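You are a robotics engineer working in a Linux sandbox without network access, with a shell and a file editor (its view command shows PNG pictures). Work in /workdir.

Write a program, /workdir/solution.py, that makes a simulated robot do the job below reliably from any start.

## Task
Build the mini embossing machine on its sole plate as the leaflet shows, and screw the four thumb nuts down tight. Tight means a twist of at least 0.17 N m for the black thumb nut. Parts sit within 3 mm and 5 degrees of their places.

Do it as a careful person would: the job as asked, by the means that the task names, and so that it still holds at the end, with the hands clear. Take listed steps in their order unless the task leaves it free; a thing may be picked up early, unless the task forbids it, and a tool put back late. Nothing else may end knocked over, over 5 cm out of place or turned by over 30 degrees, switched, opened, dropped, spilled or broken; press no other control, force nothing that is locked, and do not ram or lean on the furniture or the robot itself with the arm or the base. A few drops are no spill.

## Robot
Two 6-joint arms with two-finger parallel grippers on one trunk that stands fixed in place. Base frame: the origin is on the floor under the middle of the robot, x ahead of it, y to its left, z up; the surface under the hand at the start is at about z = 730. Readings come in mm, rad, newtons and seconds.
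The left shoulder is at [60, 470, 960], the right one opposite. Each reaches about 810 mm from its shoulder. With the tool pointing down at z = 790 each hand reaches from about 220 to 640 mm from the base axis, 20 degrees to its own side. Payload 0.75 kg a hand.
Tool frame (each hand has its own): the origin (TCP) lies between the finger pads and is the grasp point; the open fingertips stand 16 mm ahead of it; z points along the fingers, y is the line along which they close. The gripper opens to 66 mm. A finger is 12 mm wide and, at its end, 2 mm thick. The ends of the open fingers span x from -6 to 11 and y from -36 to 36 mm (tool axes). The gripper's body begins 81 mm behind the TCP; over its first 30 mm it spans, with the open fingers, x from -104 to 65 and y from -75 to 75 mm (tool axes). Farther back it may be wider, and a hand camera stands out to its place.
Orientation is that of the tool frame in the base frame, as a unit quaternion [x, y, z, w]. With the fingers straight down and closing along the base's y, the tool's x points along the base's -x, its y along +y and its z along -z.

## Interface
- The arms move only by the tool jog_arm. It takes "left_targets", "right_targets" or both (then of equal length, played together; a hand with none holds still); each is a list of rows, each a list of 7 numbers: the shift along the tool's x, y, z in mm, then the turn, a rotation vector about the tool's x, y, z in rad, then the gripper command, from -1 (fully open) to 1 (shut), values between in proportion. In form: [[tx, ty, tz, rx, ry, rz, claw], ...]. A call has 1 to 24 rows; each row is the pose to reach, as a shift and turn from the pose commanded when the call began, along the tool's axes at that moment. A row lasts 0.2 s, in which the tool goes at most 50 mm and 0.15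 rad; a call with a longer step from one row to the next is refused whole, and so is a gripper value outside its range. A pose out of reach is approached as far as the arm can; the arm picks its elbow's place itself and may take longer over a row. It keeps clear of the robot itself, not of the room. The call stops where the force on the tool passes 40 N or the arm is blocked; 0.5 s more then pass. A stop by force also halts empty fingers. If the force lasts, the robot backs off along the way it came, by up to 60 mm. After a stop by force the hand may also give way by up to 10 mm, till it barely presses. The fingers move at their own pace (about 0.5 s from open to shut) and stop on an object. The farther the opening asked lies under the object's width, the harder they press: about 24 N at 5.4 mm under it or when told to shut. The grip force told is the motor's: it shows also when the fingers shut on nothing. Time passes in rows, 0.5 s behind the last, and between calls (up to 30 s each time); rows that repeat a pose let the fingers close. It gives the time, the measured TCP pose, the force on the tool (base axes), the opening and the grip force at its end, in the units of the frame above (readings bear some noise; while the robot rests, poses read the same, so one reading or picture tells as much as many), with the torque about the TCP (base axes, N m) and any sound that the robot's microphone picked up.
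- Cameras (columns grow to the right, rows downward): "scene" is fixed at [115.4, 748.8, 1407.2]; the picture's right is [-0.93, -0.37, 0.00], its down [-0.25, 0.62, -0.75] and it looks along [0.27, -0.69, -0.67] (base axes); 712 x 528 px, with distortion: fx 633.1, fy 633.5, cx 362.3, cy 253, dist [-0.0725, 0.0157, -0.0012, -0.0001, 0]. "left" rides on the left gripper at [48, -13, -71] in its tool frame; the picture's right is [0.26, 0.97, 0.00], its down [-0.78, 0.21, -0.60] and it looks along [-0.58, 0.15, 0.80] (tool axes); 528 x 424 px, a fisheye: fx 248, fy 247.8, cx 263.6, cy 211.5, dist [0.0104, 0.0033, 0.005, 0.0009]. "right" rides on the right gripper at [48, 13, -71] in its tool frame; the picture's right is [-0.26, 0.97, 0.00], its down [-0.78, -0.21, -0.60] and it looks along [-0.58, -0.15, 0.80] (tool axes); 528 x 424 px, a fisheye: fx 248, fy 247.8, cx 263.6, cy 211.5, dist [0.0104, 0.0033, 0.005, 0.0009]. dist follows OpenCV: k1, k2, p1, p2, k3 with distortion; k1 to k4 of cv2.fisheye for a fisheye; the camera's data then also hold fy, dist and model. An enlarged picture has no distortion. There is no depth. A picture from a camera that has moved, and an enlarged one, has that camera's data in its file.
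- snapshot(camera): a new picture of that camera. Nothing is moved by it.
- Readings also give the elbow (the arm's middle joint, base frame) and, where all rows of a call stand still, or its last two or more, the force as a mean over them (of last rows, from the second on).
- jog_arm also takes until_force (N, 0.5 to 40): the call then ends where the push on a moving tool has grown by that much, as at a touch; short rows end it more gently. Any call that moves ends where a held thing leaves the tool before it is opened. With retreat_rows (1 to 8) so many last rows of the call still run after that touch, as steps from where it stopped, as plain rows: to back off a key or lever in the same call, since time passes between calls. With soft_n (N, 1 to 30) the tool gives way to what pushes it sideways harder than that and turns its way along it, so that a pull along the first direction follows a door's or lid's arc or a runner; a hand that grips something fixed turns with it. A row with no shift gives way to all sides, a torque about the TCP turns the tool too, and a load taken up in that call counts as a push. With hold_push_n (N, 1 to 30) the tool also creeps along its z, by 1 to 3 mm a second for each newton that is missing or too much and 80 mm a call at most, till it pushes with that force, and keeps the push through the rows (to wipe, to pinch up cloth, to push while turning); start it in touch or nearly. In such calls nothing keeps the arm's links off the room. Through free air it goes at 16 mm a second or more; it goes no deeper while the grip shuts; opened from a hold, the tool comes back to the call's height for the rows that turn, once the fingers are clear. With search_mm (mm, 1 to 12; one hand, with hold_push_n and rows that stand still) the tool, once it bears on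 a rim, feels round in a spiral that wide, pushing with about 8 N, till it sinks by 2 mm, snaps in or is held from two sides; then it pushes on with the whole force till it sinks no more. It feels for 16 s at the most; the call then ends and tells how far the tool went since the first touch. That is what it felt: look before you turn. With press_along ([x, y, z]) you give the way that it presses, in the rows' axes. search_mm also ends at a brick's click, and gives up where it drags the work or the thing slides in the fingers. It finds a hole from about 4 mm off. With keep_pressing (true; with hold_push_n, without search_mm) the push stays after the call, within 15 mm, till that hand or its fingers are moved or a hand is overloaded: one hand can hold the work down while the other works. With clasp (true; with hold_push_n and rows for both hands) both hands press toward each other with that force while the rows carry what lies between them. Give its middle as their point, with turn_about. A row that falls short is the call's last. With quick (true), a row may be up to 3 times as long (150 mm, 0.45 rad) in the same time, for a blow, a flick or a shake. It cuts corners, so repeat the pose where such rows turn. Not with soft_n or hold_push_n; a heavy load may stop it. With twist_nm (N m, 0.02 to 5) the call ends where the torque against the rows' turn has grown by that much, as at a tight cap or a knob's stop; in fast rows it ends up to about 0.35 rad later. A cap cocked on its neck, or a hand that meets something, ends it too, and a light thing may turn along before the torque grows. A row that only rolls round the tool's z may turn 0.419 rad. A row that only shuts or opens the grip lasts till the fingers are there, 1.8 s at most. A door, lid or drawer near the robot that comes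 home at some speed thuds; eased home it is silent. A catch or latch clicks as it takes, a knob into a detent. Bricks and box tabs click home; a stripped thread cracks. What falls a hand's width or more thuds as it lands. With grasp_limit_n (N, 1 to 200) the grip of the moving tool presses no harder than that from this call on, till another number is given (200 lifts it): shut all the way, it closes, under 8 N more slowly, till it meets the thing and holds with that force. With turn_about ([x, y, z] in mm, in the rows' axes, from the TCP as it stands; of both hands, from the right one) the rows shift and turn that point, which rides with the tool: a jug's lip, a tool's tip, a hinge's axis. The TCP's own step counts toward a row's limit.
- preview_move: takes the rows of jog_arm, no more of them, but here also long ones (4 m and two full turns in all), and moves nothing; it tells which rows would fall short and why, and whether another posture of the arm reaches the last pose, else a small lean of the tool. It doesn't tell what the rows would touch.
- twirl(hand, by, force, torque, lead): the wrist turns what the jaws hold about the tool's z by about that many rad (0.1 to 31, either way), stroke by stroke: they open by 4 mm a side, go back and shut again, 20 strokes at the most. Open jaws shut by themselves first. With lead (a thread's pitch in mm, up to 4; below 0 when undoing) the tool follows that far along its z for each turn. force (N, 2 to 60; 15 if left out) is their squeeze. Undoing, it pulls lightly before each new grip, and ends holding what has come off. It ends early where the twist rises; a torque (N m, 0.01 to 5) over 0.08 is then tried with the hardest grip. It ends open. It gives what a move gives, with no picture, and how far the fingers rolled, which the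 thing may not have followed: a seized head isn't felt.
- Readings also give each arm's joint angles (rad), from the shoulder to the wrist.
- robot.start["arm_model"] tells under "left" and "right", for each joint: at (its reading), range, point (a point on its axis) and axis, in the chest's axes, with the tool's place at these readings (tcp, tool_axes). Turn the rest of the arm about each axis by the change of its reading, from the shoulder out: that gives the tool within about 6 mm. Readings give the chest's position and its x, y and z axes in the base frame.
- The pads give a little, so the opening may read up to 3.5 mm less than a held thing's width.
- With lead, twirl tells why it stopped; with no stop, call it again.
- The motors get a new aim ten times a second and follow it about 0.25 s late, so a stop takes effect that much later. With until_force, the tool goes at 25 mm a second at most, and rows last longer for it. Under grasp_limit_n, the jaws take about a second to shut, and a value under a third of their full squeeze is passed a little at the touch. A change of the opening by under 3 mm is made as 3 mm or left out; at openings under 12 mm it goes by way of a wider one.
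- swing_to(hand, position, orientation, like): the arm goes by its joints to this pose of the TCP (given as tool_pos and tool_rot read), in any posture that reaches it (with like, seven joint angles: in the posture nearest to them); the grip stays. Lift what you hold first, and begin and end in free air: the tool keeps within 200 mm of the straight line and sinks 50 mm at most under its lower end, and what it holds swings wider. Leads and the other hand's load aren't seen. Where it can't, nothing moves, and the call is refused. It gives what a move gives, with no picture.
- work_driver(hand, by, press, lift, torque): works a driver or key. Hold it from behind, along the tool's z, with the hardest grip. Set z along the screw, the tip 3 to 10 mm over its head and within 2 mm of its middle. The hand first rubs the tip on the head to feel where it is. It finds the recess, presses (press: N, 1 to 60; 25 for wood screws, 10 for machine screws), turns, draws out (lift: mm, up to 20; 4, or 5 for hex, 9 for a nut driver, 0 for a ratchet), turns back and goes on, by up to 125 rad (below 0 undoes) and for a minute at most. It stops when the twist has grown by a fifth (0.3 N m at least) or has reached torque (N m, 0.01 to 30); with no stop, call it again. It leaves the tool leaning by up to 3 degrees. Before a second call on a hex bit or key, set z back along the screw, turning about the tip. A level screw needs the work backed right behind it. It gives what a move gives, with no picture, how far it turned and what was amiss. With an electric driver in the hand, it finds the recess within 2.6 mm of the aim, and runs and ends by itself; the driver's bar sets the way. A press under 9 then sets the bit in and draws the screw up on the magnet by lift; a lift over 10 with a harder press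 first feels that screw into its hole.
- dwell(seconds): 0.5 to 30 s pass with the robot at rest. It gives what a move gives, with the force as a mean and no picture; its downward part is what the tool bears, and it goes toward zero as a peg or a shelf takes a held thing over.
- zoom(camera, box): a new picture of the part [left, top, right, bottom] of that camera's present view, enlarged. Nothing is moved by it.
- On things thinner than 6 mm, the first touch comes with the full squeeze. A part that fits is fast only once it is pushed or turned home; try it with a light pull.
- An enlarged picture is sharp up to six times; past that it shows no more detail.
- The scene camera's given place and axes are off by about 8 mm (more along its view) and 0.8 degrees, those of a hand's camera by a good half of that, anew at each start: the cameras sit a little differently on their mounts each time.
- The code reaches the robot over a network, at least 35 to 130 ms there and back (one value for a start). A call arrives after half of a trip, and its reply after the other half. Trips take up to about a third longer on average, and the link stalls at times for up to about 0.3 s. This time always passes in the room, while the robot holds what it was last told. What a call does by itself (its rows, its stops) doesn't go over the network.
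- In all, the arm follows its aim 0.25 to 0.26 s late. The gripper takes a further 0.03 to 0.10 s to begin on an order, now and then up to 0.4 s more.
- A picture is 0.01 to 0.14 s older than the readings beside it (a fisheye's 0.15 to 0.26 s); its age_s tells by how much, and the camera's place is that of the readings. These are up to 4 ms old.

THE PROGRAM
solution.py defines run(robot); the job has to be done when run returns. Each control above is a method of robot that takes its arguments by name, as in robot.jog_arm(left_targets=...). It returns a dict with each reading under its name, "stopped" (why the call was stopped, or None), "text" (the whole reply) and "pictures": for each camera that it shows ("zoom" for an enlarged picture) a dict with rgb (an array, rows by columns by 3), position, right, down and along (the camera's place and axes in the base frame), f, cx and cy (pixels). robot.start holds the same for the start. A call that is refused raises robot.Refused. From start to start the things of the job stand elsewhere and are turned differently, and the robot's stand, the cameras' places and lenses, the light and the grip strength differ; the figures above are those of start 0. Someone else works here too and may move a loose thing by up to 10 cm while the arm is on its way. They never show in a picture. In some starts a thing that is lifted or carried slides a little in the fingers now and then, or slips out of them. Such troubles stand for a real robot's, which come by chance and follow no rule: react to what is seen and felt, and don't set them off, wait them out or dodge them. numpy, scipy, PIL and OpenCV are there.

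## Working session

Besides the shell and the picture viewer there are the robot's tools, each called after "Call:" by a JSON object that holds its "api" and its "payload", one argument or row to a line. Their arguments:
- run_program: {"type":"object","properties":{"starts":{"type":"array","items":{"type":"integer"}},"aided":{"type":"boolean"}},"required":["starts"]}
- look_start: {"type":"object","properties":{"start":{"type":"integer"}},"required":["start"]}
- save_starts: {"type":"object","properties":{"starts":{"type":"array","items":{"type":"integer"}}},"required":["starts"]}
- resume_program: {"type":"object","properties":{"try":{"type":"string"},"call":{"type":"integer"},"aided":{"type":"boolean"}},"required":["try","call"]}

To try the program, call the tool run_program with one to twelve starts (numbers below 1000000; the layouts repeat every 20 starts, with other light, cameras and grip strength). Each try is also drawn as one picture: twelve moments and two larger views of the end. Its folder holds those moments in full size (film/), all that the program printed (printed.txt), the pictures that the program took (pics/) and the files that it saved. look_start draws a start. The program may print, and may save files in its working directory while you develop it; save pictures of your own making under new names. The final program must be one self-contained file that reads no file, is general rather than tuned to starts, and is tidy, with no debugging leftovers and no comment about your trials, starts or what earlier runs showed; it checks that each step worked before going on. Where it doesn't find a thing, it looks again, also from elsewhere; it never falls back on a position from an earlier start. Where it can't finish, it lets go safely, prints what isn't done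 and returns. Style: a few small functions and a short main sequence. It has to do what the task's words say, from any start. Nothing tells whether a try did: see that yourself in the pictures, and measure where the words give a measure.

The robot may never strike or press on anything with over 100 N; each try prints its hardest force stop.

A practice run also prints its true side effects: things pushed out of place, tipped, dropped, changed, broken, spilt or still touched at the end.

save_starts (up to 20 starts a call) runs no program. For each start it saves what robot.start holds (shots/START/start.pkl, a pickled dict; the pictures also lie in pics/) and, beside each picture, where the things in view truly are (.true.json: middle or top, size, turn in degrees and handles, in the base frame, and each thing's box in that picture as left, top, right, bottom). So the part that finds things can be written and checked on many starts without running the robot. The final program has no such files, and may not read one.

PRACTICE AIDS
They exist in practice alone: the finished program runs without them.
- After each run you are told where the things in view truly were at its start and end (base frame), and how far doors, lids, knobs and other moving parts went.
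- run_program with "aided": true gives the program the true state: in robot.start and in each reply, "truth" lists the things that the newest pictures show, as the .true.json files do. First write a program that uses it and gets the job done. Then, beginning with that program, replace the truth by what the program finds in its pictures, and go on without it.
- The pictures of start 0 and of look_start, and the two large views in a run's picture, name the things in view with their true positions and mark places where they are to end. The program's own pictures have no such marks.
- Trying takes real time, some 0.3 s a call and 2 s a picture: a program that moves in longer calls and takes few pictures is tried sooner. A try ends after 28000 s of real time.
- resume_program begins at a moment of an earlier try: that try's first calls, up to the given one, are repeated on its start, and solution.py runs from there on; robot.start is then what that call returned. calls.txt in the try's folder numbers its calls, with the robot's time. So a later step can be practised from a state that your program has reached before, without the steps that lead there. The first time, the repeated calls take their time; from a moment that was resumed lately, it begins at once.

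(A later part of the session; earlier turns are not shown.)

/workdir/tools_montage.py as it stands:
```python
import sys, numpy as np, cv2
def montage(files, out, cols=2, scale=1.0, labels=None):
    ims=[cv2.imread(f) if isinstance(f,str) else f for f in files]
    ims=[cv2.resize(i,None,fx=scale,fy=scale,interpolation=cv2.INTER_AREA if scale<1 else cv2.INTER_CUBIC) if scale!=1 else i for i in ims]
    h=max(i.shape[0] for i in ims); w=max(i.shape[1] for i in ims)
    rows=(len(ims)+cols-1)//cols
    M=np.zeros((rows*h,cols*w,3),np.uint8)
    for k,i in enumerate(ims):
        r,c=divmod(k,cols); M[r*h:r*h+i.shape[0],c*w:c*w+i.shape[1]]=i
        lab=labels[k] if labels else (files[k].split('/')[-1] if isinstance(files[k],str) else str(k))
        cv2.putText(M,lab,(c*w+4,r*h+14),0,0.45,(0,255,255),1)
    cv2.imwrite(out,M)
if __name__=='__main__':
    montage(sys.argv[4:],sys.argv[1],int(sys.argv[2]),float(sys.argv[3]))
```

View /workdir/runs/034_start155/film.png

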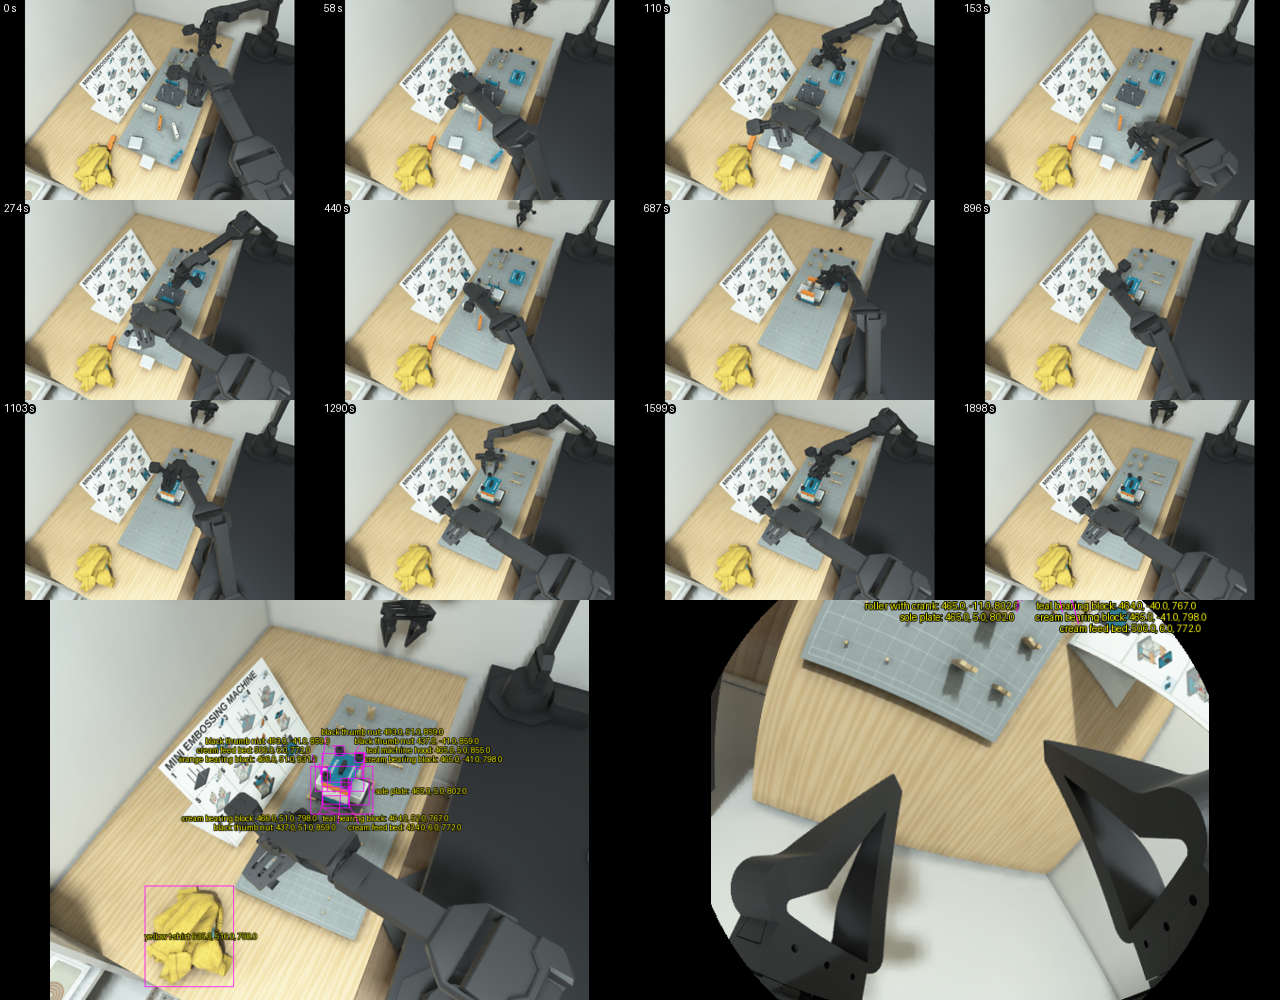

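View /workdir/runs/034_start157/film.png

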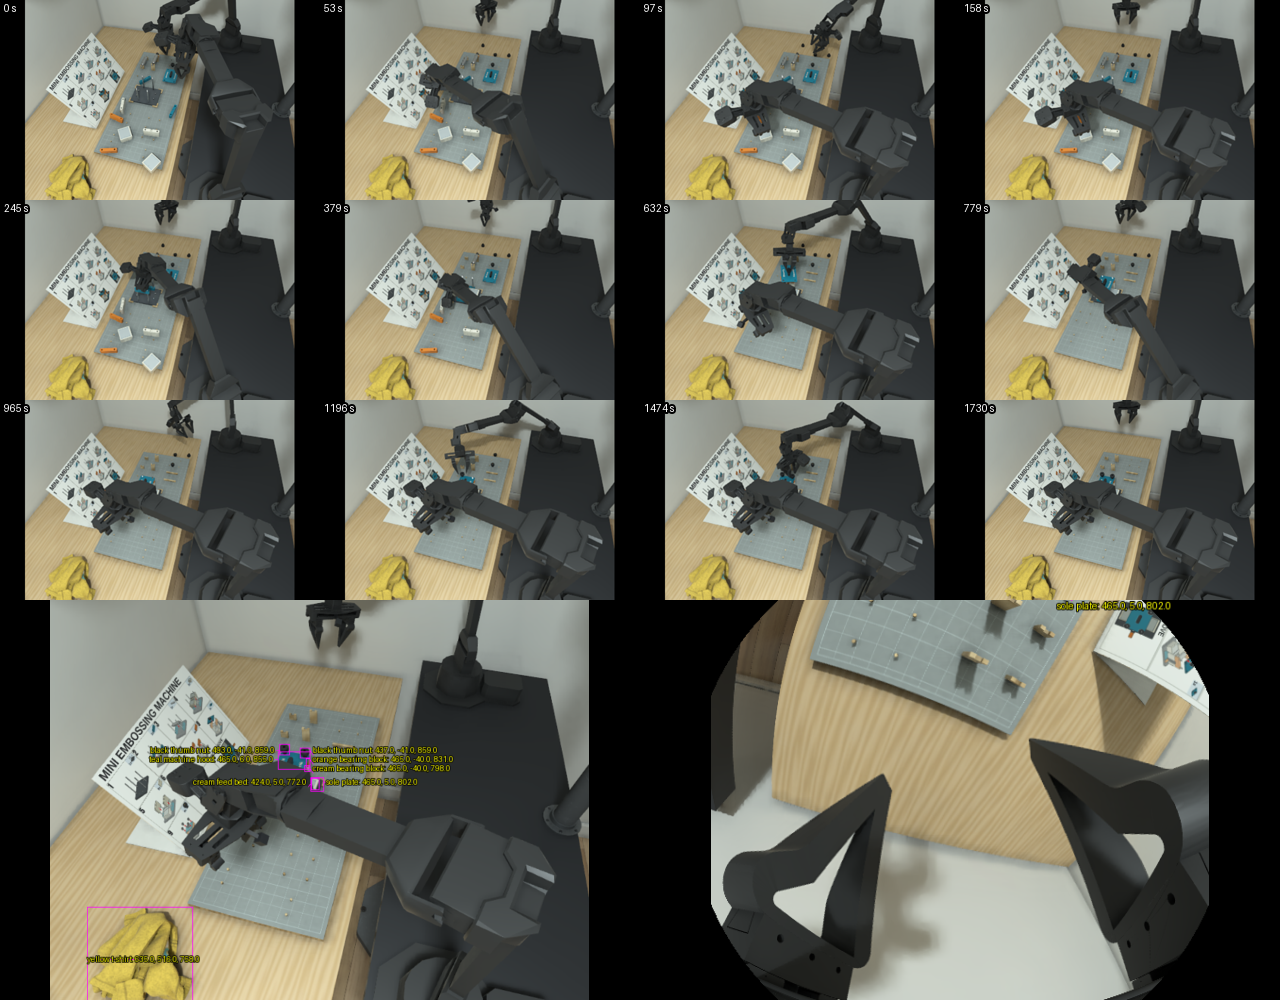

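```bash
cd /workdir && export OPENBLAS_NUM_THREADS=1 && grep -n 'PICK\|inspect' runs/034_start155/log.txt | sed -n 17,24p; grep -n 'PICK\|inspect' runs/034_start157/log.txt | sed -n 7,12p; cat show.py
```

```text
348:[401 t=594] PICK orange bearing block [167. 372.  -8.] share 0.73 tilt 92 ('left', 'lean', 10, 'w', 24.0, 'open', 42.0, 'cost', 10.5, 'seat', 'skew', 9)
382:[435 t=647]  inspect [ 0.7  0.1 -0.5 -1.4 -0.1  0.5] share 0.87
384:[435 t=647] PICK orange bearing block [-17. 186.  12.] share 0.95 tilt 0 ('left', 'lean', 45, 'w', 14.0, 'open', 32.0, 'cost', 3.4, 'seat', 'skew', 0)
420:[471 t=696]  inspect [ 0.3 -0.3 -0.1  0.4  0.4  0. ] share 0.92
422:[471 t=696] PICK hood [-100. -176.   20.] share 0.90 tilt 0 ('right', 'lean', 22, 'w', 12.0, 'open', 30.0, 'cost', 1.9, 'seat', 'skew', 0)
458:[507 t=745]  inspect [-0.3 -0.4 -0.   0.2 -0.3 -0. ] share 0.97
460:[507 t=745] PICK thumb nut [ -42. -431.   -5.] share 0.75 tilt 90 ('right', 'lean', 45, 'w', 23.0, 'open', 33.0, 'cost', 4.0, 'seat', 'skew', 0)
500:[547 t=798]  inspect [-1.1  1.1  4.6 -0.7 -0.2 -0.1] share 0.80
157:[269 t=303] PICK feed bed [-137.  357.   15.] share 0.88 tilt 0 ('left', 'lean', 15, 'w', 58.0, 'open', 66.0, 'cost', 2.1, 'seat', 'skew', 0)
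192:[303 t=349]  inspect [ 0.5  0.2  0.   0.  -0.7 -0.2] share 0.90
194:[303 t=349] PICK feed bed [ 19. 258.  14.] share 0.86 tilt 0 ('left', 'lean', 30, 'w', 56.0, 'open', 66.0, 'cost', 9.8, 'seat', 'skew', 0)
230:[338 t=397]  inspect [-0.1 -0.5  0.  -0.  -0.7  0.1] share 0.89
232:[338 t=397] PICK cream bearing block [-99. 223.  20.] share 0.89 tilt 0 ('left', 'lean', 15, 'w', 14.0, 'open', 32.0, 'cost', 1.0, 'seat', 'skew', 0)
267:[373 t=444]  inspect [-0.2  0.5 -0.   0.3  0.2 -0.4] share 0.64
"""show.py run:call[,call..] ... -> tmp/m.png with best fit drawn"""
import dev,sys; m=dev.load()
import cv2,numpy as np
from tools_montage import montage
ims=[];lab=[]
for a in sys.argv[1:]:
    run,calls=a.split(':'); L=dev.log(run)['pics']
    for c in calls.split(','):
        es=[e for e in L if e['tag']==c and 'place' in e] if not c[0].isdigit() else [e for e in L if int(c.split('-')[0])<=int(e['file'].split('_')[0])<=int(c.split('-')[-1])]
        for e in es:
            p=dev.picture(m,e); ims.append(dev.draw(m,p,[(k.shape,e['place']) for k in e.get('kind',[])])); lab.append(f"{run[4:]} {e['file']} {e['tag']} {e.get('share',0):.2f}")
n=len(ims); cols=min(n,4 if n<9 else 5 if n<16 else 7)
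montage(ims,'tmp/m.png',cols,min(1,1500/cols/528),lab)
```

```bash
cd /workdir && awk -F'[][ ]' '$2>=255 && $2<=330' runs/034_start148/log.txt | cut -c1-190
```

```text
[255 t=353]    jog r 5 tip [-56.1  -0.7 154.8] lean 15 w 57.0 F [ -7.  -11.7  -0.7] M [-0.15  0.08 -0.08] 
[256 t=354]    jog r 2 tip [-56.1   0.3 141.1] lean 15 w 57.0 F [2.1 3.  4.9] M [-0.2   0.21 -0.1 ] 
[258 t=354]  held [ 0.   0.   0.1  0.  -0.1  0. ] share 0.90
[259 t=357]    jog r 9 tip [-55.4   1.3  41.3] lean 15 w 57.0 F [1.5 0.  4.3] M [-0.18  0.2  -0.11] 
[260 t=358]    jog r 2 tip [-56.3   1.2  37.7] lean 15 w 57.0 F [1.7 3.2 4.7] M [-0.22  0.17 -0.07] 
[261 t=359]    jog r 2 tip [-56.5   1.   37.4] lean 15 w 57.0 F [2.  2.9 4.5] M [-0.2   0.16 -0.08] 
[262 t=360]    jog r 2 tip [-56.8  -0.2  36.2] lean 15 w 57.0 F [2.1 4.4 4.2] M [-0.21  0.14 -0.07] 
[263 t=361]    jog r 2 tip [-55.8  -0.8  36.6] lean 15 w 57.0 F [ -7.4 -12.2   1.6] M [ 0.25 -0.06  0.04] 
[264 t=362]    jog r 2 tip [-56.2   1.1  36.4] lean 15 w 57.0 F [ 6.8  9.7 -3.1] M [-0.29  0.07 -0.08] 
[265 t=363]    jog r 3 tip [-54.6   3.1  34.1] lean 16 w 57.0 F [-2.6  1.9 10.8] M [-0.43  0.11 -0.11] 
[265 t=363]  lower False [1.7 2.7 8.2]
[266 t=371]    jog r 2 tip [-57.7   0.3  26.7] lean 16 w 57.0 F [1.6 3.4 4.3] M [-0.38  0.15 -0.11] stopped in row 2 (right hand): it sank and bears again, or is held from two sides; the com
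[266 t=371]  FELT ['the right tool went since the first touch: [-3.1, -3.2, -7.6]']
[267 t=371]  held [ 0.   0.1  0.5  0.2  0.2 -0.3] share 0.87
[268 t=372]    jog r 2 tip [-57.8   0.1  26.9] lean 16 w 57.0 F [ 3.9  4.9 -7.9] M [ 0.24 -0.15  0.11] 
[268 t=372]  insert True [ 1.2 -0.3  1.6 -1.4  0.9  0.2]
[269 t=374]    jog r 1 tip [-58.3  -0.9  27.1] lean 16 w 63.0 F [ 1.3  1.1 -5.2] M [ 0.3  -0.04  0.04] 
[270 t=375]    jog r 2 tip [-58.7  -0.5  27.2] lean 16 w 63.0 F [ 2.1  4.5 -5.3] M [ 0.03 -0.07  0.02] 
[271 t=376]    jog r 2 tip [-58.8   0.1  28.6] lean 16 w 63.0 F [ 4.2  9.  -6.5] M [-0.27  0.05 -0.02] 
[272 t=378]    jog r 8 tip [-70.   -1.2 100.2] lean 16 w 63.0 F [-1.1 -1.7 -8.9] M [ 0.21 -0.16  0.08] 
[273 t=379]    jog r 1 tip [-70.1  -0.5 101.7] lean 16 w 66.1 F [ 0.6  1.3 -7.1] M [ 0.16 -0.15  0.1 ] 
[275 t=379]  inspect [ 0.6  0.7 -0.1 -0.5 -0.3  0.4] share 0.89
[275 t=379] [checkpoint : call 275, t=379]
[275 t=379] PICK feed bed [ 39. 304.  15.] share 0.81 tilt 0 ('left', 'lean', 7, 'w', 56.0, 'open', 66.0, 'cost', 8.0, 'stop', 'skew', 0)
[276 t=384]    jog r 10 tip [  39.1 -257.6  237.1] lean 8 w 66.1 F [12.   4.3  0.7] M [ 0.01 -0.32  0.01] 
[277 t=386]    jog l 6 tip [ 38.7 308.8 138.5] lean 7 w 66.1 F [-13.5   8.2  -0.6] M [ 0.1  -0.04 -0.03] 
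[278 t=388]    jog l 4 tip [ 39.3 306.8  77.9] lean 7 w 66.1 F [ 2.4 -0.4  5.4] M [ 0.18  0.19 -0.04] 
[280 t=388]  confirm [ 0.1  0.6  0.4 -0.   0.   0. ] share 0.80
[281 t=390]    jog l 3 tip [ 37.5 306.1  53.4] lean 8 w 66.1 F [ 2.9 -1.6  4.4] M [0.06 0.26 0.02] 
[282 t=392]    jog l 5 tip [ 37.1 307.2  28. ] lean 7 w 66.1 F [-6.   4.   4.5] M [ 0.16  0.19 -0.07] 
[283 t=393]    jog l 2 tip [ 38.1 305.9  28.2] lean 7 w 66.1 F [-12.    8.5   3.3] M [-0.11 -0.04  0.04] 
[284 t=394]    jog l 1 tip [ 38.7 305.5  28.2] lean 7 w 54.9 F [-6.5  4.1  5.3] M [0.15 0.36 0.01] 
[285 t=396]    jog l 6 tip [ 34.9 307.1  75.2] lean 7 w 0.0 F [-3.7  2.7 -1.3] M [-0.24 -0.18  0.07] stopped in row 6 (left hand): the held thing left the tool; the commanded pose is now the
[286 t=398]    jog l 1 tip [ 34.3 307.3  75.3] lean 7 w 61.9 F [ 0.2 -1.4 -0.1] M [0.08 0.24 0.06] 
[287 t=399]    jog l 2 tip [ 35.3 307.1  75.3] lean 7 w 61.9 F [ 8.6 -4.1 -5.4] M [-0.07  0.07  0.04] 
[288 t=400]    jog l 2 tip [ 37.  306.7  81.3] lean 7 w 61.9 F [12.  -7.7 -3.9] M [0.05 0.27 0.  ] 
[289 t=402]    jog l 5 tip [ 35.9 308.2 121. ] lean 7 w 61.9 F [-0.4  1.4 -8.1] M [-0.22 -0.2   0.02] 
[290 t=403]    jog l 1 tip [ 35.8 307.4 122.4] lean 8 w 65.8 F [-1.9  0.2 -7.9] M [-0.07 -0.24 -0.02] 
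[290 t=403] SAY Trying again: the feed bed slipped out of the fingers.
[290 t=403] scan [ 34. 310.] feed bed
[291 t=407]    jog l 16 tip [ 47.  310.6 166.6] lean 24 w 65.8 F [-18.7  10.1  -2.7] M [ 0.02 -0.22  0.08] 
[294 t=407] [checkpoint : call 294, t=407]
[294 t=407] PICK feed bed [ 35. 307.  15.] share 0.87 tilt 0 ('left', 'lean', 8, 'w', 56.0, 'open', 66.0, 'cost', 8.2, 'stop', 'skew', 0)
[295 t=413]    jog l 10 tip [ 33.9 308.  143.3] lean 8 w 65.8 F [14.2 -8.5 -1. ] M [0.04 0.28 0.06] 
[296 t=414]    jog l 4 tip [ 33.9 307.7  82.1] lean 8 w 65.8 F [ 2.1 -1.8  6. ] M [ 0.24  0.21 -0.02] 
[298 t=414]  confirm [-0.  -0.4  0.4 -0.1 -0.1  0. ] share 0.80
[299 t=416]    jog l 3 tip [ 35.2 307.4  55.3] lean 8 w 65.8 F [ 2.9 -1.5  4.4] M [ 0.18  0.2  -0.09] 
[300 t=417]    jog l 2 tip [ 32.6 309.1  53.1] lean 7 w 65.8 F [-4.6  2.8  2.6] M [-0.18 -0.16  0.04] 
[301 t=418]    jog l 2 tip [ 33.2 308.4  53.1] lean 7 w 65.8 F [ 2.7 -2.2 -0.8] M [ 0.21  0.17 -0.07] 
[302 t=420]    jog l 5 tip [ 35.6 305.5  31.4] lean 8 w 65.8 F [0.1 0.4 4.8] M [ 0.14  0.22 -0.04] 
[303 t=421]    jog l 2 tip [ 35.3 305.8  29.9] lean 8 w 65.8 F [ 0.1 -0.6  4. ] M [-0.11 -0.17  0.09] 
[304 t=422]    jog l 1 tip [ 35.3 306.1  29.6] lean 8 w 54.9 F [-0.1  0.3  5.4] M [-0.12  0.01 -0.02] 
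[305 t=424]    jog l 6 tip [ 32.2 308.2  74.8] lean 7 w 54.9 F [-1.   0.6 -8.7] M [-0.19 -0.17  0.01] 
[306 t=424]  held [ 0.7 -0.3 -0.  -0.2 -0.1 -0.1] share 0.82
[306 t=424] PUT (array([-145.,    0.,    0.]), 'lean', 8, 'stop')
[307 t=428]    jog l 4 tip [ 31.8 308.4 164.6] lean 6 w 54.9 F [-1.3 -0.8 -8.5] M [-0.19 -0.15  0.03] 
[308 t=430]    jog l 11 tip [ 10.4 192.  174.6] lean 7 w 0.0 F [ 5.4 -5.3  2.8] M [0.22 0.19 0.02] stopped in row 4 (left hand): the held thing left the tool; the commanded pose is now the m
[309 t=432]    jog l 1 tip [ 10.3 192.1 174.4] lean 7 w 61.6 F [ 3.4 -4.1  2.5] M [0.19 0.19 0.01] 
[310 t=433]    jog l 2 tip [  9.7 192.4 175.1] lean 7 w 61.6 F [ 7.1 -7.  -4.3] M [ 0.04 -0.03  0.01] 
[311 t=434]    jog l 2 tip [  9.2 192.8 182.8] lean 7 w 61.6 F [ 3.8 -4.  -5.3] M [-0.01  0.12  0.04] 
[312 t=436]    jog l 6 tip [  7.8 194.4 237.8] lean 8 w 61.6 F [-1.1  0.6 -7.8] M [-0.25 -0.13 -0.04] 
[313 t=437]    jog l 1 tip [  8.2 194.1 240.6] lean 8 w 65.8 F [ 8.3 -8.1 -0.4] M [ 0.13  0.21 -0.09] 
[313 t=437] SAY Trying again: the left arm was stopped on its way.
[313 t=437] scan [ 11. 191.] feed bed
[314 t=441]    jog l 19 tip [ -1.8 194.9 170.7] lean 24 w 65.8 F [ 11.3 -14.5  -0.4] M [0.1  0.25 0.15] 
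[317 t=441] scan [-20 220] feed bed
[318 t=447]    jog l 14 tip [-23.1 207.2 169.2] lean 24 w 65.8 F [-14.9  21.3  -3.5] M [-0.13 -0.21 -0.13] 
[320 t=447] scan [ 60 110] feed bed
[321 t=452]    jog l 14 tip [ 48.6 114.4 164.8] lean 24 w 65.8 F [ 12.5 -17.7  -1. ] M [0.21 0.1  0.14] 
[327 t=452] scan [110 220] feed bed
[328 t=463]    jog l 21 tip [ 89.3 189.5 151.8] lean 11 w 65.8 F [-16.8  11.6  -2.9] M [-0.09 -0.26 -0.04] 
[329 t=466]    jog l 15 tip [116.4 231.7 168.5] lean 25 w 65.8 F [-25.4  12.4  -4.7] M [ 0.01 -0.25  0.06] 
```

```bash
cd /workdir && export OPENBLAS_NUM_THREADS=1 && python3 show.py 034_start155:435,471 034_start157:303,338; awk -F'[][ ]' '$2>=295 && $2<=335' runs/034_start143/log.txt | cut -c1-190; grep -h 'left the tool' runs/0[23]*/log.txt | wc -l;  grep -c 'left the tool' runs/0[23]*/log.txt | grep -v ':0'
```

```text
[295 t=383]    jog l 2 tip [41.3 16.7 39.5] lean 46 w 55.0 F [ 20.7 -15.8  -6.7] M [ 0.14  0.18 -0.25] 
[295 t=383]  insert True [ 0.   0.9 -4.5 -0.  -0.   0.8]
[296 t=384]    jog l 1 tip [42.7 17.2 41.5] lean 46 w 62.0 F [ 15.1 -12.5  -5.7] M [-0.05  0.09  0.03] 
[297 t=385]    jog l 2 tip [42.7 17.4 41.3] lean 46 w 62.0 F [ 4.8 -3.5 -4.9] M [-0.13 -0.18  0.22] 
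[298 t=386]    jog l 2 tip [42.1 16.9 42. ] lean 46 w 62.0 F [ 22.2 -17.   -7.4] M [ 0.12  0.14 -0.24] 
[299 t=388]    jog l 6 tip [41.5 25.9 86. ] lean 46 w 62.0 F [11.9 -9.1 -6.4] M [-0.17 -0.17  0.18] 
[300 t=389]    jog l 1 tip [41.4 25.4 86.7] lean 46 w 65.9 F [ 15.5 -12.5  -5.2] M [ 0.04 -0.16  0.09] 
[302 t=389]  inspect [ 0.2  0.7 -0.2  0.1 -0.4  0.9] share 0.88
[302 t=389] [checkpoint : call 302, t=389]
[302 t=389] PICK cream bearing block [-128.  284.   21.] share 0.82 tilt 180 ('left', 'lean', 30, 'w', 14.0, 'open', 32.0, 'cost', 1.8, 'seat', 'skew', 0)
[303 t=395]    jog l 16 tip [-124.8  282.5  145.6] lean 30 w 65.9 F [ 5.4 -5.   0.2] M [-0.2  -0.22  0.13] 
[304 t=396]    jog l 4 tip [-121.9  283.3   84.5] lean 30 w 65.9 F [ 2.9 -1.9  4.6] M [0.11 0.24 0.05] 
[306 t=396]  confirm [0.1 0.  0.2 0.2 0.  0. ] share 0.89
[307 t=398]    jog l 3 tip [-121.8  283.5   56.8] lean 30 w 32.0 F [ 2.7 -2.   4.8] M [ 0.12  0.25 -0.02] 
[308 t=399]    jog l 2 tip [-124.1  284.1   54.9] lean 30 w 32.0 F [-10.2   6.2   2.2] M [-0.06 -0.3  -0.04] 
[309 t=400]    jog l 2 tip [-122.3  283.4   53.7] lean 30 w 32.0 F [-3.7  3.   1.9] M [-0.02  0.16 -0.02] 
[310 t=402]    jog l 5 tip [-127.5  283.2   32.3] lean 30 w 32.0 F [ 3.7 -1.1  3.2] M [ 0.19  0.18 -0.04] 
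[311 t=403]    jog l 2 tip [-130.2  284.6   31. ] lean 31 w 32.0 F [-11.4   5.9   3.3] M [-0.16 -0.27  0.1 ] 
[312 t=404]    jog l 2 tip [-128.5  284.7   29.6] lean 30 w 32.0 F [-0.5  0.7 -4.6] M [-0.05  0.01  0.03] 
[313 t=405]    jog l 2 tip [-127.6  284.8   29.8] lean 30 w 32.0 F [ 0.7 -0.8 -7.4] M [-0.02 -0.22 -0.01] 
[314 t=406]    jog l 1 tip [-126.6  284.9   30.4] lean 30 w 13.3 F [ 0.9 -1.2 -0.7] M [ 0.02 -0.12  0.02] 
[315 t=408]    jog l 6 tip [-129.3  284.9   77.5] lean 30 w 0.0 F [-2.1  0.   0.1] M [ 0.03 -0.11 -0.02] stopped in row 5 (left hand): the held thing left the tool; the commanded pose is now
[316 t=409]    jog l 1 tip [-129.3  284.9   77.5] lean 30 w 19.9 F [-0.9  0.2  1.3] M [ 0.13  0.01 -0.02] 
[317 t=410]    jog l 2 tip [-129.1  284.8   77.9] lean 30 w 19.9 F [ 5.5 -2.8 -6.7] M [-0.14 -0.23  0.07] 
[318 t=411]    jog l 2 tip [-127.6  284.2   82. ] lean 29 w 19.9 F [ 8.4 -4.9 -5.1] M [0.01 0.2  0.  ] 
[319 t=414]    jog l 10 tip [-103.4  281.6  166.7] lean 30 w 19.9 F [-1.7  1.2 -7.5] M [-0.21 -0.21  0.  ] 
[320 t=415]    jog l 1 tip [-102.2  281.3  169.7] lean 29 w 65.9 F [-0.9  0.9 -5.9] M [-0.17 -0.27  0.02] 
[320 t=415] SAY Trying again: the cream bearing block slipped out of the fingers.
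[320 t=415] scan [-122.  284.] cream bearing block
[321 t=419]    jog l 15 tip [-125.5  293.7  177.6] lean 24 w 65.9 F [10.5 -5.7 -0.9] M [ 0.19  0.22 -0.18] 
[324 t=419] [checkpoint : call 324, t=419]
[324 t=419] PICK cream bearing block [ 91. 119.  21.] share 0.91 tilt 0 ('left', 'lean', 30, 'w', 14.0, 'open', 32.0, 'cost', 3.6, 'seat', 'skew', 0)
[325 t=427]    jog l 21 tip [ 20.2 186.2 165.3] lean 14 w 65.9 F [-14.1  12.   -2. ] M [-0.26 -0.14  0.04] 
[326 t=430]    jog l 15 tip [ 82.7 118.7 138.7] lean 30 w 65.9 F [-12.1  13.6  -1.2] M [-0.15  0.01 -0.03] 
[327 t=432]    jog l 3 tip [ 84.7 118.6  72.9] lean 30 w 65.9 F [ 3.5 -5.   4.9] M [0.15 0.21 0.12] 
[329 t=432]  confirm [ 2.1 -1.5  0.3  0.2 -0.   0. ] share 0.78
[330 t=434]    jog l 2 tip [ 87.1 118.1  49.6] lean 30 w 32.0 F [-15.2  15.5   3.2] M [0.13 0.26 0.14] 
[331 t=435]    jog l 2 tip [ 87.1 118.   49.2] lean 30 w 32.0 F [-1.8  2.8 -6.2] M [-0.12 -0.19 -0.14] 
[332 t=436]    jog l 2 tip [ 87.8 117.9  51.5] lean 30 w 32.0 F [-3.4  5.7 -5.8] M [-0.17 -0.15 -0.17] 
[333 t=437]    jog l 5 tip [ 94.1 116.8  33.1] lean 30 w 32.0 F [-18.3  19.7   3.8] M [0.02 0.01 0.08] 
[334 t=438]    jog l 2 tip [ 94.9 117.2  32.8] lean 30 w 32.0 F [ 4.8 -5.2 -5.6] M [-0.18 -0.11 -0.07] 
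[335 t=439]    jog l 2 tip [ 94.2 117.5  32.6] lean 30 w 32.0 F [ 21.2 -20.8  -6. ] M [-0.05  0.08  0.04] 
18
runs/021_start10/log.txt:2
runs/027_start63/log.txt:1
runs/027_start69/log.txt:2
runs/028_start80/log.txt:1
runs/028_start82/log.txt:2
runs/028_start98/log.txt:1
runs/029_start103/log.txt:2
runs/029_start106/log.txt:1
runs/029_start109/log.txt:1
runs/030_start124/log.txt:1
runs/030_start139/log.txt:1
runs/034_start143/log.txt:1
runs/034_start148/log.txt:2
```

View /workdir/tmp/m.png

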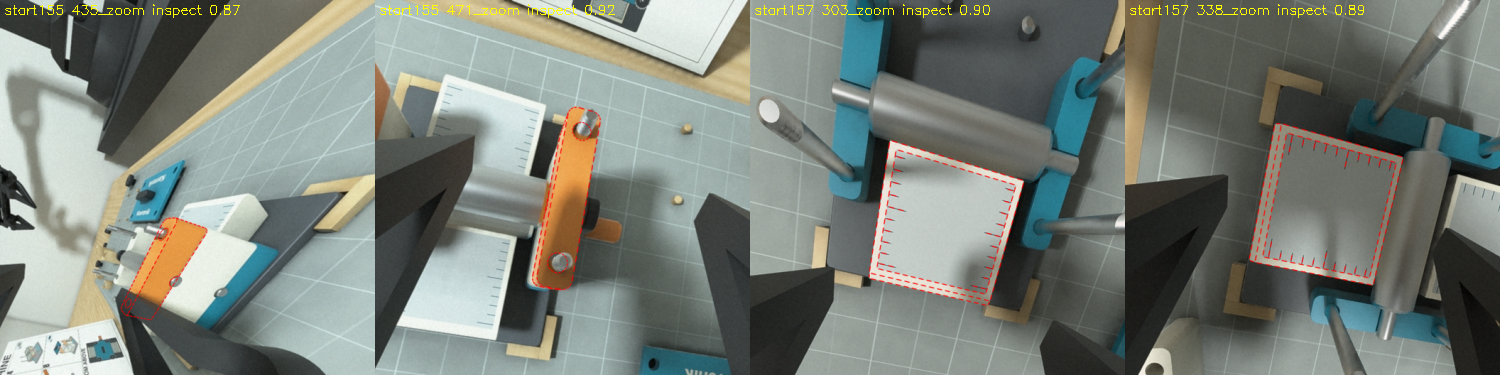

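```bash
cd /workdir && for f in $(grep -l 'left the tool' runs/0[23]*/log.txt); do awk -v f=$f '/PICK/{k=$4" "$5} /left the tool/{print f, k, $0}' $f | cut -c6-150; done; echo; grep -h SAY runs/02[89]*/log.txt runs/03[04]*/log.txt | sed 's/.*SAY //' | sort | uniq -c | sort -rn
```

```text
021_start10/log.txt thumb nut [784 t=1367]    jog r 23 tip [ 19.9 -52.  112.9] lean 36 w 0.0 F [-9.2 -7.   1.6] M [ 0.27 -0.25 -0.03] stopped in 
021_start10/log.txt thumb nut [801 t=1396]    jog r 23 tip [ 34.7 -60.7 115.5] lean 36 w 0.0 F [-12.3  -6.7  -1.2] M [ 0.21 -0.3  -0.17] stopped 
027_start63/log.txt orange bearing [473 t=637]    jog l 6 tip [-86.4 190.1  60.3] lean 8 w 0.0 F [-2.2  2.3 -1.1] M [-0.14 -0.16 -0.06] stopped i
027_start69/log.txt feed bed [255 t=323]    jog l 6 tip [-117.5  326.1   76.8] lean 1 w 0.0 F [-1.1  0.9 -0.5] M [-0.05  0.07  0.02] stopped in r
027_start69/log.txt hood [-100. [450 t=584]    jog r 9 tip [ -73.5 -140.6  160.4] lean 37 w 0.0 F [-0.7 -0.1 -1.3] M [ 0.11 -0.2  -0.2 ] stopped 
028_start80/log.txt orange bearing [420 t=599]    jog l 16 tip [ 15.4 238.5 162.5] lean 1 w 0.0 F [-3.   1.2 -1.5] M [-0.09 -0.33  0.01] stopped 
028_start82/log.txt teal bearing [154 t=191]    jog r 6 tip [ 31.2 -86.5  61.8] lean 28 w 0.0 F [-3.  -2.3 -0.4] M [ 0.12 -0.23  0.05] stopped in
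028_start82/log.txt cream bearing [361 t=524]    jog l 6 tip [118.   68.1  83.4] lean 55 w 0.0 F [-22.1   8.5   2.4] M [-0.07 -0.17  0.29] stoppe
028_start98/log.txt orange bearing [542 t=776]    jog l 12 tip [ 58.9 185.2 157.3] lean 15 w 0.0 F [-14.9  11.   -2.3] M [-0.02  0.05  0.03] stop
029_start103/log.txt cream bearing [381 t=469]    jog r 6 tip [-145.3  -50.6   78.3] lean 7 w 0.0 F [4.3 5.7 0. ] M [-0.23  0.06 -0.01] stopped i
029_start103/log.txt roller with [434 t=554]    jog r 6 tip [  18.7 -249.7   94.1] lean 12 w 0.0 F [-3.9 -1.6 -0.7] M [ 0.16 -0.19 -0.01] stopped
029_start106/log.txt teal bearing [208 t=229]    jog l 20 tip [-85.6  48.5 163.4] lean 4 w 0.0 F [ 4.6 -5.1  2.4] M [ 0.24  0.12 -0.04] stopped i
029_start109/log.txt thumb nut [701 t=1217]    jog r 15 tip [ 29.6 -47.6 131. ] lean 38 w 0.0 F [-4.3 -3.5 -0.6] M [ 0.1  -0.32 -0.18] stopped in
030_start124/log.txt feed bed [274 t=398]    jog l 16 tip [-96.3  49.9 180.2] lean 20 w 0.0 F [-10.2  14.9  -4.4] M [-0.29 -0.2   0.  ] stopped i
030_start139/log.txt thumb nut [890 t=1526]    jog l 14 tip [ 32.4  60.9 108.2] lean 28 w 0.0 F [16.5 -5.6  2.2] M [-0.01  0.28 -0.14] stopped in
034_start143/log.txt cream bearing [315 t=408]    jog l 6 tip [-129.3  284.9   77.5] lean 30 w 0.0 F [-2.1  0.   0.1] M [ 0.03 -0.11 -0.02] stopp
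034_start148/log.txt feed bed [285 t=396]    jog l 6 tip [ 34.9 307.1  75.2] lean 7 w 0.0 F [-3.7  2.7 -1.3] M [-0.24 -0.18  0.07] stopped in row
034_start148/log.txt feed bed [308 t=430]    jog l 11 tip [ 10.4 192.  174.6] lean 7 w 0.0 F [ 5.4 -5.3  2.8] M [0.22 0.19 0.02] stopped in row 4

     12 Trying again: no grasp takes the plain roller to its seat.
     11 Trying again: the thumb nut is not where it was seen.
      8 Trying again: the thumb nut does not sit in its place.
      8 Trying again: the feed bed is not where it was seen.
      5 Trying again: the orange bearing block is not where it was seen.
      4 Trying again: the teal bearing block is not where it was seen.
      3 Trying again: the roller with crank is not held in a way that gets it to its seat.
      3 Trying again: the cream bearing block slipped out of the fingers.
      2 Trying again: what the right hand holds does not come up.
      2 Trying again: the orange bearing block slipped out of the fingers.
      2 Trying again: the left arm was stopped on its way.
      2 Trying again: the fingers missed the thumb nut.
      2 Trying again: the fingers missed the teal bearing block.
      2 Trying again: the fingers missed the cream bearing block.
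      2 Trying again: the cream bearing block is not where it was seen.
      2 Stopped: the thumb nut could not be built in. Not built in: thumb nut.
      1 Trying again: the teal bearing block slipped out of the fingers.
      1 Trying again: the roller with crank slipped out of the fingers.
      1 Trying again: the roller with crank does not sit in its place.
      1 Trying again: the right arm met something on its way.
      1 Trying again: the plain roller is not where it was seen.
      1 Trying again: the left arm met something on its way.
      1 Trying again: the fingers missed the orange bearing block.
      1 Trying again: the fingers missed the feed bed.
      1 Trying again: the feed bed slipped out of the fingers.
      1 Trying again: the feed bed does not sit in its place.
      1 Stopped: the roller with crank could not be built in. Not built in: hood, orange bearing block, thumb nut, roller with crank.
      1 Stopped: the plain roller could not be built in. Not built in: hood, orange bearing block, thumb nut, roller with crank, plain roller, feed bed, cream bearing block.
      1 A thumb nut is not tight.
```

```bash
cd /workdir && export OPENBLAS_NUM_THREADS=1 && python3 t79.py 028 029 030 034 2>&1 | tail -40; cat t79.py; awk '{ if (length($0)>125) n++ } END {print n}' final.py; python3 -m pyflakes final.py 2>&1 | head -3
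```

```text
034_start141 [1005 r lean 16 seat [-28. -46.] n 4 ref 110.7 z [0.0, 0.1, -2.9, -3.1] lat 1.1 True  0.69
034_start141 [1097 r lean 38 seat [-28.  46.] n 2 ref 110.7 z [-2.6, -2.9] lat 0.4 True  0.82
034_start143 [643 r lean 61 seat [ 28. -46.] n 2 ref 109.6 z [-2.5, -3.3] lat 0.9 True  0.86
034_start143 [753 r lean 31 seat [28. 46.] n 2 ref 110.5 z [-1.9, -1.9] lat 0.9 True  0.76
034_start143 [882 r lean 9 seat [-28. -46.] n 6 ref 109.2 z [0.2, 0.1, 0.1, 0.3, 0.3, 0.1] lat 0.4 False 
034_start143 [917 r lean 13 seat [-28. -46.] n 6 ref 108.5 z [-0.1, -0.1, -0.2, -0.2, -0.1, -0.1] lat 0.7 False 
034_start143 [946 r lean 14 seat [-28. -46.] n 4 ref 108.7 z [0.0, -0.1, -2.9, -2.9] lat 1.1 True  0.80
034_start143 [1050 r lean 16 seat [-28.  46.] n 3 ref 110.4 z [-0.5, -2.4, -2.9] lat 2.5 True  0.83
034_start147 [623 r lean 31 seat [ 28. -46.] n 2 ref 110.6 z [-2.9, -3.1] lat 2.1 True  0.79
034_start147 [786 l lean 24 seat [28. 46.] n 2 ref 110.3 z [-2.7, -2.5] lat 1.6 True  0.74
034_start147 [962 r lean 24 seat [-28. -46.] n 3 ref 107.7 z [2.8, -0.2, -0.8] lat 2.6 True  0.76
034_start147 [1068 r lean 38 seat [-28.  46.] n 4 ref 110.7 z [0.1, 0.2, -2.7, -2.8] lat 2.0 True  0.85
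034_start148 [672 r lean 5 seat [ 28. -46.] n 2 ref 110.1 z [-3.0, -3.0] lat 0.6 True  0.75
034_start148 [771 r lean 9 seat [28. 46.] n 2 ref 109.6 z [-2.6, -3.0] lat 0.9 True  0.76
034_start148 [863 r lean 7 seat [-28. -46.] n 2 ref 109.5 z [-2.8, -3.1] lat 0.4 True  0.83
034_start148 [956 r lean 8 seat [-28.  46.] n 2 ref 109.1 z [-2.4, -2.8] lat 0.9 True  0.78
034_start149 [618 l lean 31 seat [28. 46.] n 2 ref 110.5 z [-2.6, -3.3] lat 1.3 True  0.77
034_start149 [786 r lean 31 seat [ 28. -46.] n 2 ref 110.6 z [-2.8, -3.4] lat 1.6 True  0.77
034_start149 [923 r lean 15 seat [-28. -46.] n 2 ref 110.4 z [-2.3, -2.6] lat 1.1 True  0.78
034_start149 [1034 r lean 38 seat [-28.  46.] n 4 ref 110.9 z [-0.2, 0.2, -2.4, -2.7] lat 0.9 True  0.84
034_start151 [579 r lean 16 seat [ 28. -46.] n 2 ref 109.6 z [-2.8, -3.1] lat 0.7 True  0.77
034_start151 [673 r lean 38 seat [28. 46.] n 2 ref 111.0 z [-2.5, -2.9] lat 2.2 True  0.83
034_start151 [774 r lean 8 seat [-28. -46.] n 3 ref 109.3 z [-1.1, -2.4, -3.0] lat 1.6 True  0.72
034_start151 [871 r lean 31 seat [-28.  46.] n 3 ref 109.9 z [-0.3, -2.4, -2.5] lat 1.7 True  0.79
034_start152 [587 r lean 9 seat [ 28. -46.] n 2 ref 109.5 z [-2.2, -2.6] lat 1.5 True  0.79
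034_start152 [688 r lean 24 seat [28. 46.] n 2 ref 110.4 z [-3.1, -3.2] lat 1.6 True  0.80
034_start152 [791 r lean 8 seat [-28. -46.] n 2 ref 108.2 z [-1.9, -2.4] lat 0.3 True  0.86
034_start152 [887 r lean 16 seat [-28.  46.] n 2 ref 109.9 z [-2.3, -2.9] lat 1.6 True  0.79
034_start155 [541 r lean 45 seat [28. 46.] n 2 ref 110.7 z [-2.4, -2.3] lat 2.4 True  0.80
034_start155 [694 r lean 24 seat [ 28. -46.] n 2 ref 110.4 z [-2.3, -2.5] lat 0.9 True  0.80
034_start155 [783 r lean 8 seat [-28. -46.] n 2 ref 109.5 z [-1.7, -2.6] lat 1.8 True  0.68
034_start155 [888 r lean 31 seat [-28.  46.] n 2 ref 110.4 z [-2.5, -2.6] lat 1.8 True  0.83
034_start156 [555 r lean 31 seat [ 28. -46.] n 2 ref 110.8 z [-2.6, -2.8] lat 1.3 True  0.77
034_start156 [695 l lean 23 seat [28. 46.] n 2 ref 110.4 z [-2.6, -3.0] lat 0.8 True  0.73
034_start156 [797 r lean 16 seat [-28. -46.] n 2 ref 110.6 z [-2.8, -3.1] lat 0.8 True  0.78
034_start156 [888 r lean 38 seat [-28.  46.] n 2 ref 110.4 z [-2.0, -2.4] lat 0.6 True  0.87
034_start157 [591 l lean 45 seat [28. 46.] n 2 ref 110.1 z [-2.9, -3.3] lat 1.5 True  0.82
034_start157 [712 r lean 68 seat [ 28. -46.] n 2 ref 109.8 z [-2.7, -2.9] lat 0.5 True  0.83
034_start157 [797 r lean 9 seat [-28. -46.] n 2 ref 110.0 z [-2.4, -2.7] lat 1.5 True  0.73
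034_start157 [889 r lean 31 seat [-28.  46.] n 2 ref 110.3 z [-2.9, -3.5] lat 1.8 True  0.78
import glob,re,sys,numpy as np
for d in sorted(sum((glob.glob(f'runs/{r}_*') for r in sys.argv[1:]),[])):
    try: lines=open(d+'/log.txt').read().split('\n')
    except: continue
    for i,l in enumerate(lines):
        if 'THREAD' not in l: continue
        k=i-1; J=[]
        while '   jog' in lines[k]:
            J.insert(0,(int(lines[k].split('jog')[1].split()[1]),np.array(re.search(r'tip \[(.*?)\]',lines[k])[1].split(),float),int(re.search(r'lean (\d+)',lines[k])[1]),lines[k].split('jog')[1].split()[0])); k-=1
        pl=np.array(re.search(r'THREAD \w+ \[(.*?)\]',l)[1].split(),float)
        w=[j for j,x in enumerate(J) if x[0]>=7 and j>2][0] if any(x[0]>=7 for x in J[3:]) else len(J)
        dz=pl[2]-J[-1][1][2]
        # reference touch: lowest local minimum before the wobble with offset
        seat=np.sign(pl[:2])*[28,46]
        ref=min(x[1][2] for x in J[:max(w-2,1)])+dz
        ins=next((x for x in lines[i:] if 'inspect' in x or 'THREAD' in x and x is not l),'')
        print(d[5:],l.split()[0],J[-1][3],'lean',J[-1][2],'seat',seat,'n',len(J)-w,'ref %.1f'%ref,'z',[round(float(x[1][2]+dz-ref),1) for x in J[w:]],'lat %.1f'%np.linalg.norm(pl[:2]-seat),l.split()[3],ins.split('share')[-1][:5] if 'inspect' in ins else '')
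37
python3.13: No module named pyflakes
```

```bash
cd /workdir && awk 'length($0)>128 {print FILENAME":"FNR": "$0}' src/*.py; cat > lint.py <<'EOF'
import ast,re,collections
s=open('final.py').read(); t=ast.parse(s)
names=collections.Counter(re.findall(r'[A-Za-z_]\w*',s))
for n in ast.walk(t):
    if isinstance(n,(ast.FunctionDef,ast.ClassDef)) and names[n.name]<2 and not n.name.startswith('__'): print('unused def',n.name)
    if isinstance(n,ast.Name) and isinstance(n.ctx,ast.Store) and names[n.id]<2: print('unused',n.id,n.lineno)
    if isinstance(n,ast.Attribute) and isinstance(n.ctx,ast.Store) and names[n.attr]<2: print('unused attr',n.attr)
    if isinstance(n,ast.alias) and names[(n.asname or n.name).split('.')[-1]]<2: print('unused import',n.name)
    if isinstance(n,ast.FunctionDef):
        st={x.id for x in ast.walk(n) if isinstance(x,ast.Name) and isinstance(x.ctx,ast.Store)}|{a.arg for a in n.args.args}
        ld={x.id for x in ast.walk(n) if isinstance(x,ast.Name) and isinstance(x.ctx,ast.Load)}
        if st-ld-{'_','self'}: print('unused local',n.name,st-ld-{'_','self'})
        if n.end_lineno-n.lineno>27: print('long',n.name,n.end_lineno-n.lineno)
print('no doc:',[n.name for n in ast.walk(t) if isinstance(n,(ast.FunctionDef,ast.ClassDef)) and not ast.get_docstring(n)])
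print(len(s.split('\n')),'lines; DEV' ,'DEV' in s, 'open(' in s)
EOF
python3 lint.py; cat sub.py
```

```text
src/b_shapes.py:110:     def __init__(self, name, count, shape, colour, same, lying, grasps, rim=ROD_TOP, lifts=(0, 3, 6), holder=0, twins=(), axis=0 * Z):
src/b_shapes.py:165: HOOD = Kind('hood', 1, HOOD_SHAPE, 'teal', HALF_TURN, [(X, 0)], [pinches(X, 12, lattice((0,), (-9, 0, 9), (15, 18)))], holder=8.2)
src/b_shapes.py:175:            (CREAM, pose([(0, 46, 30), (0, -46, 30)])), (CRANKED, pose([(0, 0, 72)])), (ORANGE, pose([(0, 46, 72), (0, -46, 72)])),
src/f_fitting.py:49:             step += np.linalg.solve(jacobian.T * weight @ jacobian + np.eye(len(step)), jacobian.T * weight @ errors - moved - step)
src/f_fitting.py:77:         self.rgb = cv2.remap(blur(picture.rgb, max(.5, step * picture.focal[0] / self.eye[2] / 2.5)), pixels, None, cv2.INTER_LINEAR)
src/f_fitting.py:139:     maps = np.pad((edge_maps(small, 2) * (.3 + .7 * painted) - .25) * seen.reshape(small.shape[:2]), [(0, 0)] + [(2 * reach + 1,) * 2] * 2)
src/f_fitting.py:170:         return matches + [fit(picture, kind.shape, match.place @ twin, spread, (5, 4, 3, 3)) for match in leading for twin in kind.twins]
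src/g_bench.py:36:     spots = np.insert(centres[(stats[:, cv2.CC_STAT_AREA] > 3) & (stats[:, 2:4].max(1) < 10)] * plan.step + plan.corner, 2, 0, axis=1)
src/g_bench.py:79:             if sum(other.kind is part.kind for other in parts + self.built) < part.kind.count and not any(map(part.overlaps, parts)):
src/g_bench.py:113:                 if not on_plate(guess.middle) and (abs(guess.middle[:2]) < FARTHEST).all() and not any(map(guess.overlaps, tried)):
src/g_bench.py:121:         spots = sorted(((x, sign * y) for x, y in VIEWS + MORE_VIEWS for sign in (1, -1)), key=lambda spot: norm(spot - self.lost_at))
src/h_planning.py:73:         room = min(1 + 1.5 * (corners[:, 2] - ground(corners)).min(), (self.backdrop + .3 * corners[:, 2] - corners[:, 0]).min(), 9)
src/h_planning.py:83:             room, opening = max(((self.room(tool, opening), opening) for opening in np.minimum(self.widths[g] + self.spares, OPEN)),
src/h_planning.py:108:     return Placement(arms, [poses, pose(rise_of(part) * Z) @ poses], grasps, np.vstack([obstacles, part.skin], dtype=np.float32),
src/h_planning.py:134:             if tree.query(skin[:, :2])[0].min() > 10 and not any(gap(poses, other.poses[0])[0].min() + gap(poses, other.poses[0])[1].min() < 1 for other in found):
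src/h_planning.py:135:                 found.append(Placement(arms, [poses, pose(50 * Z) @ poses], grasps, obstacles, np.array([14]), 2 * (skin[:, 2].max() > 60)))
src/h_planning.py:140:     """The cheapest way from one placement to another, by two stops at most: its cost, and its first arm, grasp and placement."""
src/h_planning.py:198:     place = route(hand, seated(bench.arms, kind, seats, grasps, obstacles), stopovers(bench.arms, kind, grasps, obstacles), grasps[2])[3]
src/i_moves.py:82:                 arm.solve(np.vstack([line(arm.tool, near), line(near, tool)])), pace=7) and arm.settle(tool, within=1.2, tries=3):
src/i_moves.py:119:             starts = combos(arm.tool, pose(lattice(slides, (0,), (0, 6)) + PAD), spin(Y, np.array(swivels)), pose(-PAD), guesses)
src/i_moves.py:166:         return kind.level(place) < kind.rim - 3.5 and norm(place[:2, 3] - hold.place[:2, 3]) < 4 and tilt(kind, place, hold.place) < 8
src/i_moves.py:257:         match = best_of([match, *refine(pose(seat[:3, 3] + scatter[:, :3] + 4 * Z, scatter[:, 3:]) @ pose(-seat[:3, 3]) @ seat)])
src/i_moves.py:338:     """One move of a loose part: into a seat, or to a stopover on its way there. A part lost over a seat may have dropped into it."""
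long fit_grid 30
unused local plan_stroke {'widths'}
no doc: ['spin', 'apply', 'unit', 'lattice', 'ring', 'rounded', 'prism', 'circle', 'on_plate', 'block', 'blur', 'slope', 'wrap', 'inverse', 'hand_corners', 'best_of', 'tilt', 'is_seated', 'run', '__init__', 'cut', '__init__', 'in_holder', '__init__', 'project', '__init__', 'update', 'call', 'model', 'mount', 'tool', 'camera', 'picture', 'snapshot', 'lowest', 'grip', 'park', '__init__', 'slide', 'refine', '__init__', 'overlaps', '__init__', 'obstacles', 'forget', 'missing', 'survey', '__init__', 'room', 'merit', '__init__', 'seize', 'place', 'let_go', 'check', 'refine', 'rank', 'reading', 'misfit', 'slid']
1692 lines; DEV False False
def sub(f,a,b):
    f={'a':'a_geometry','b':'b_shapes','c':'c_pictures','d':'d_arm','e':'e_finding','f':'f_fitting','g':'g_bench','h':'h_planning','i':'i_moves','j':'j_main'}.get(f,f)
    if '.' not in f: f=f'/workdir/src/{f}.py'
    s=open(f).read(); assert s.count(a)==1,(f,s.count(a),a); open(f,'w').write(s.replace(a,b,1))
```

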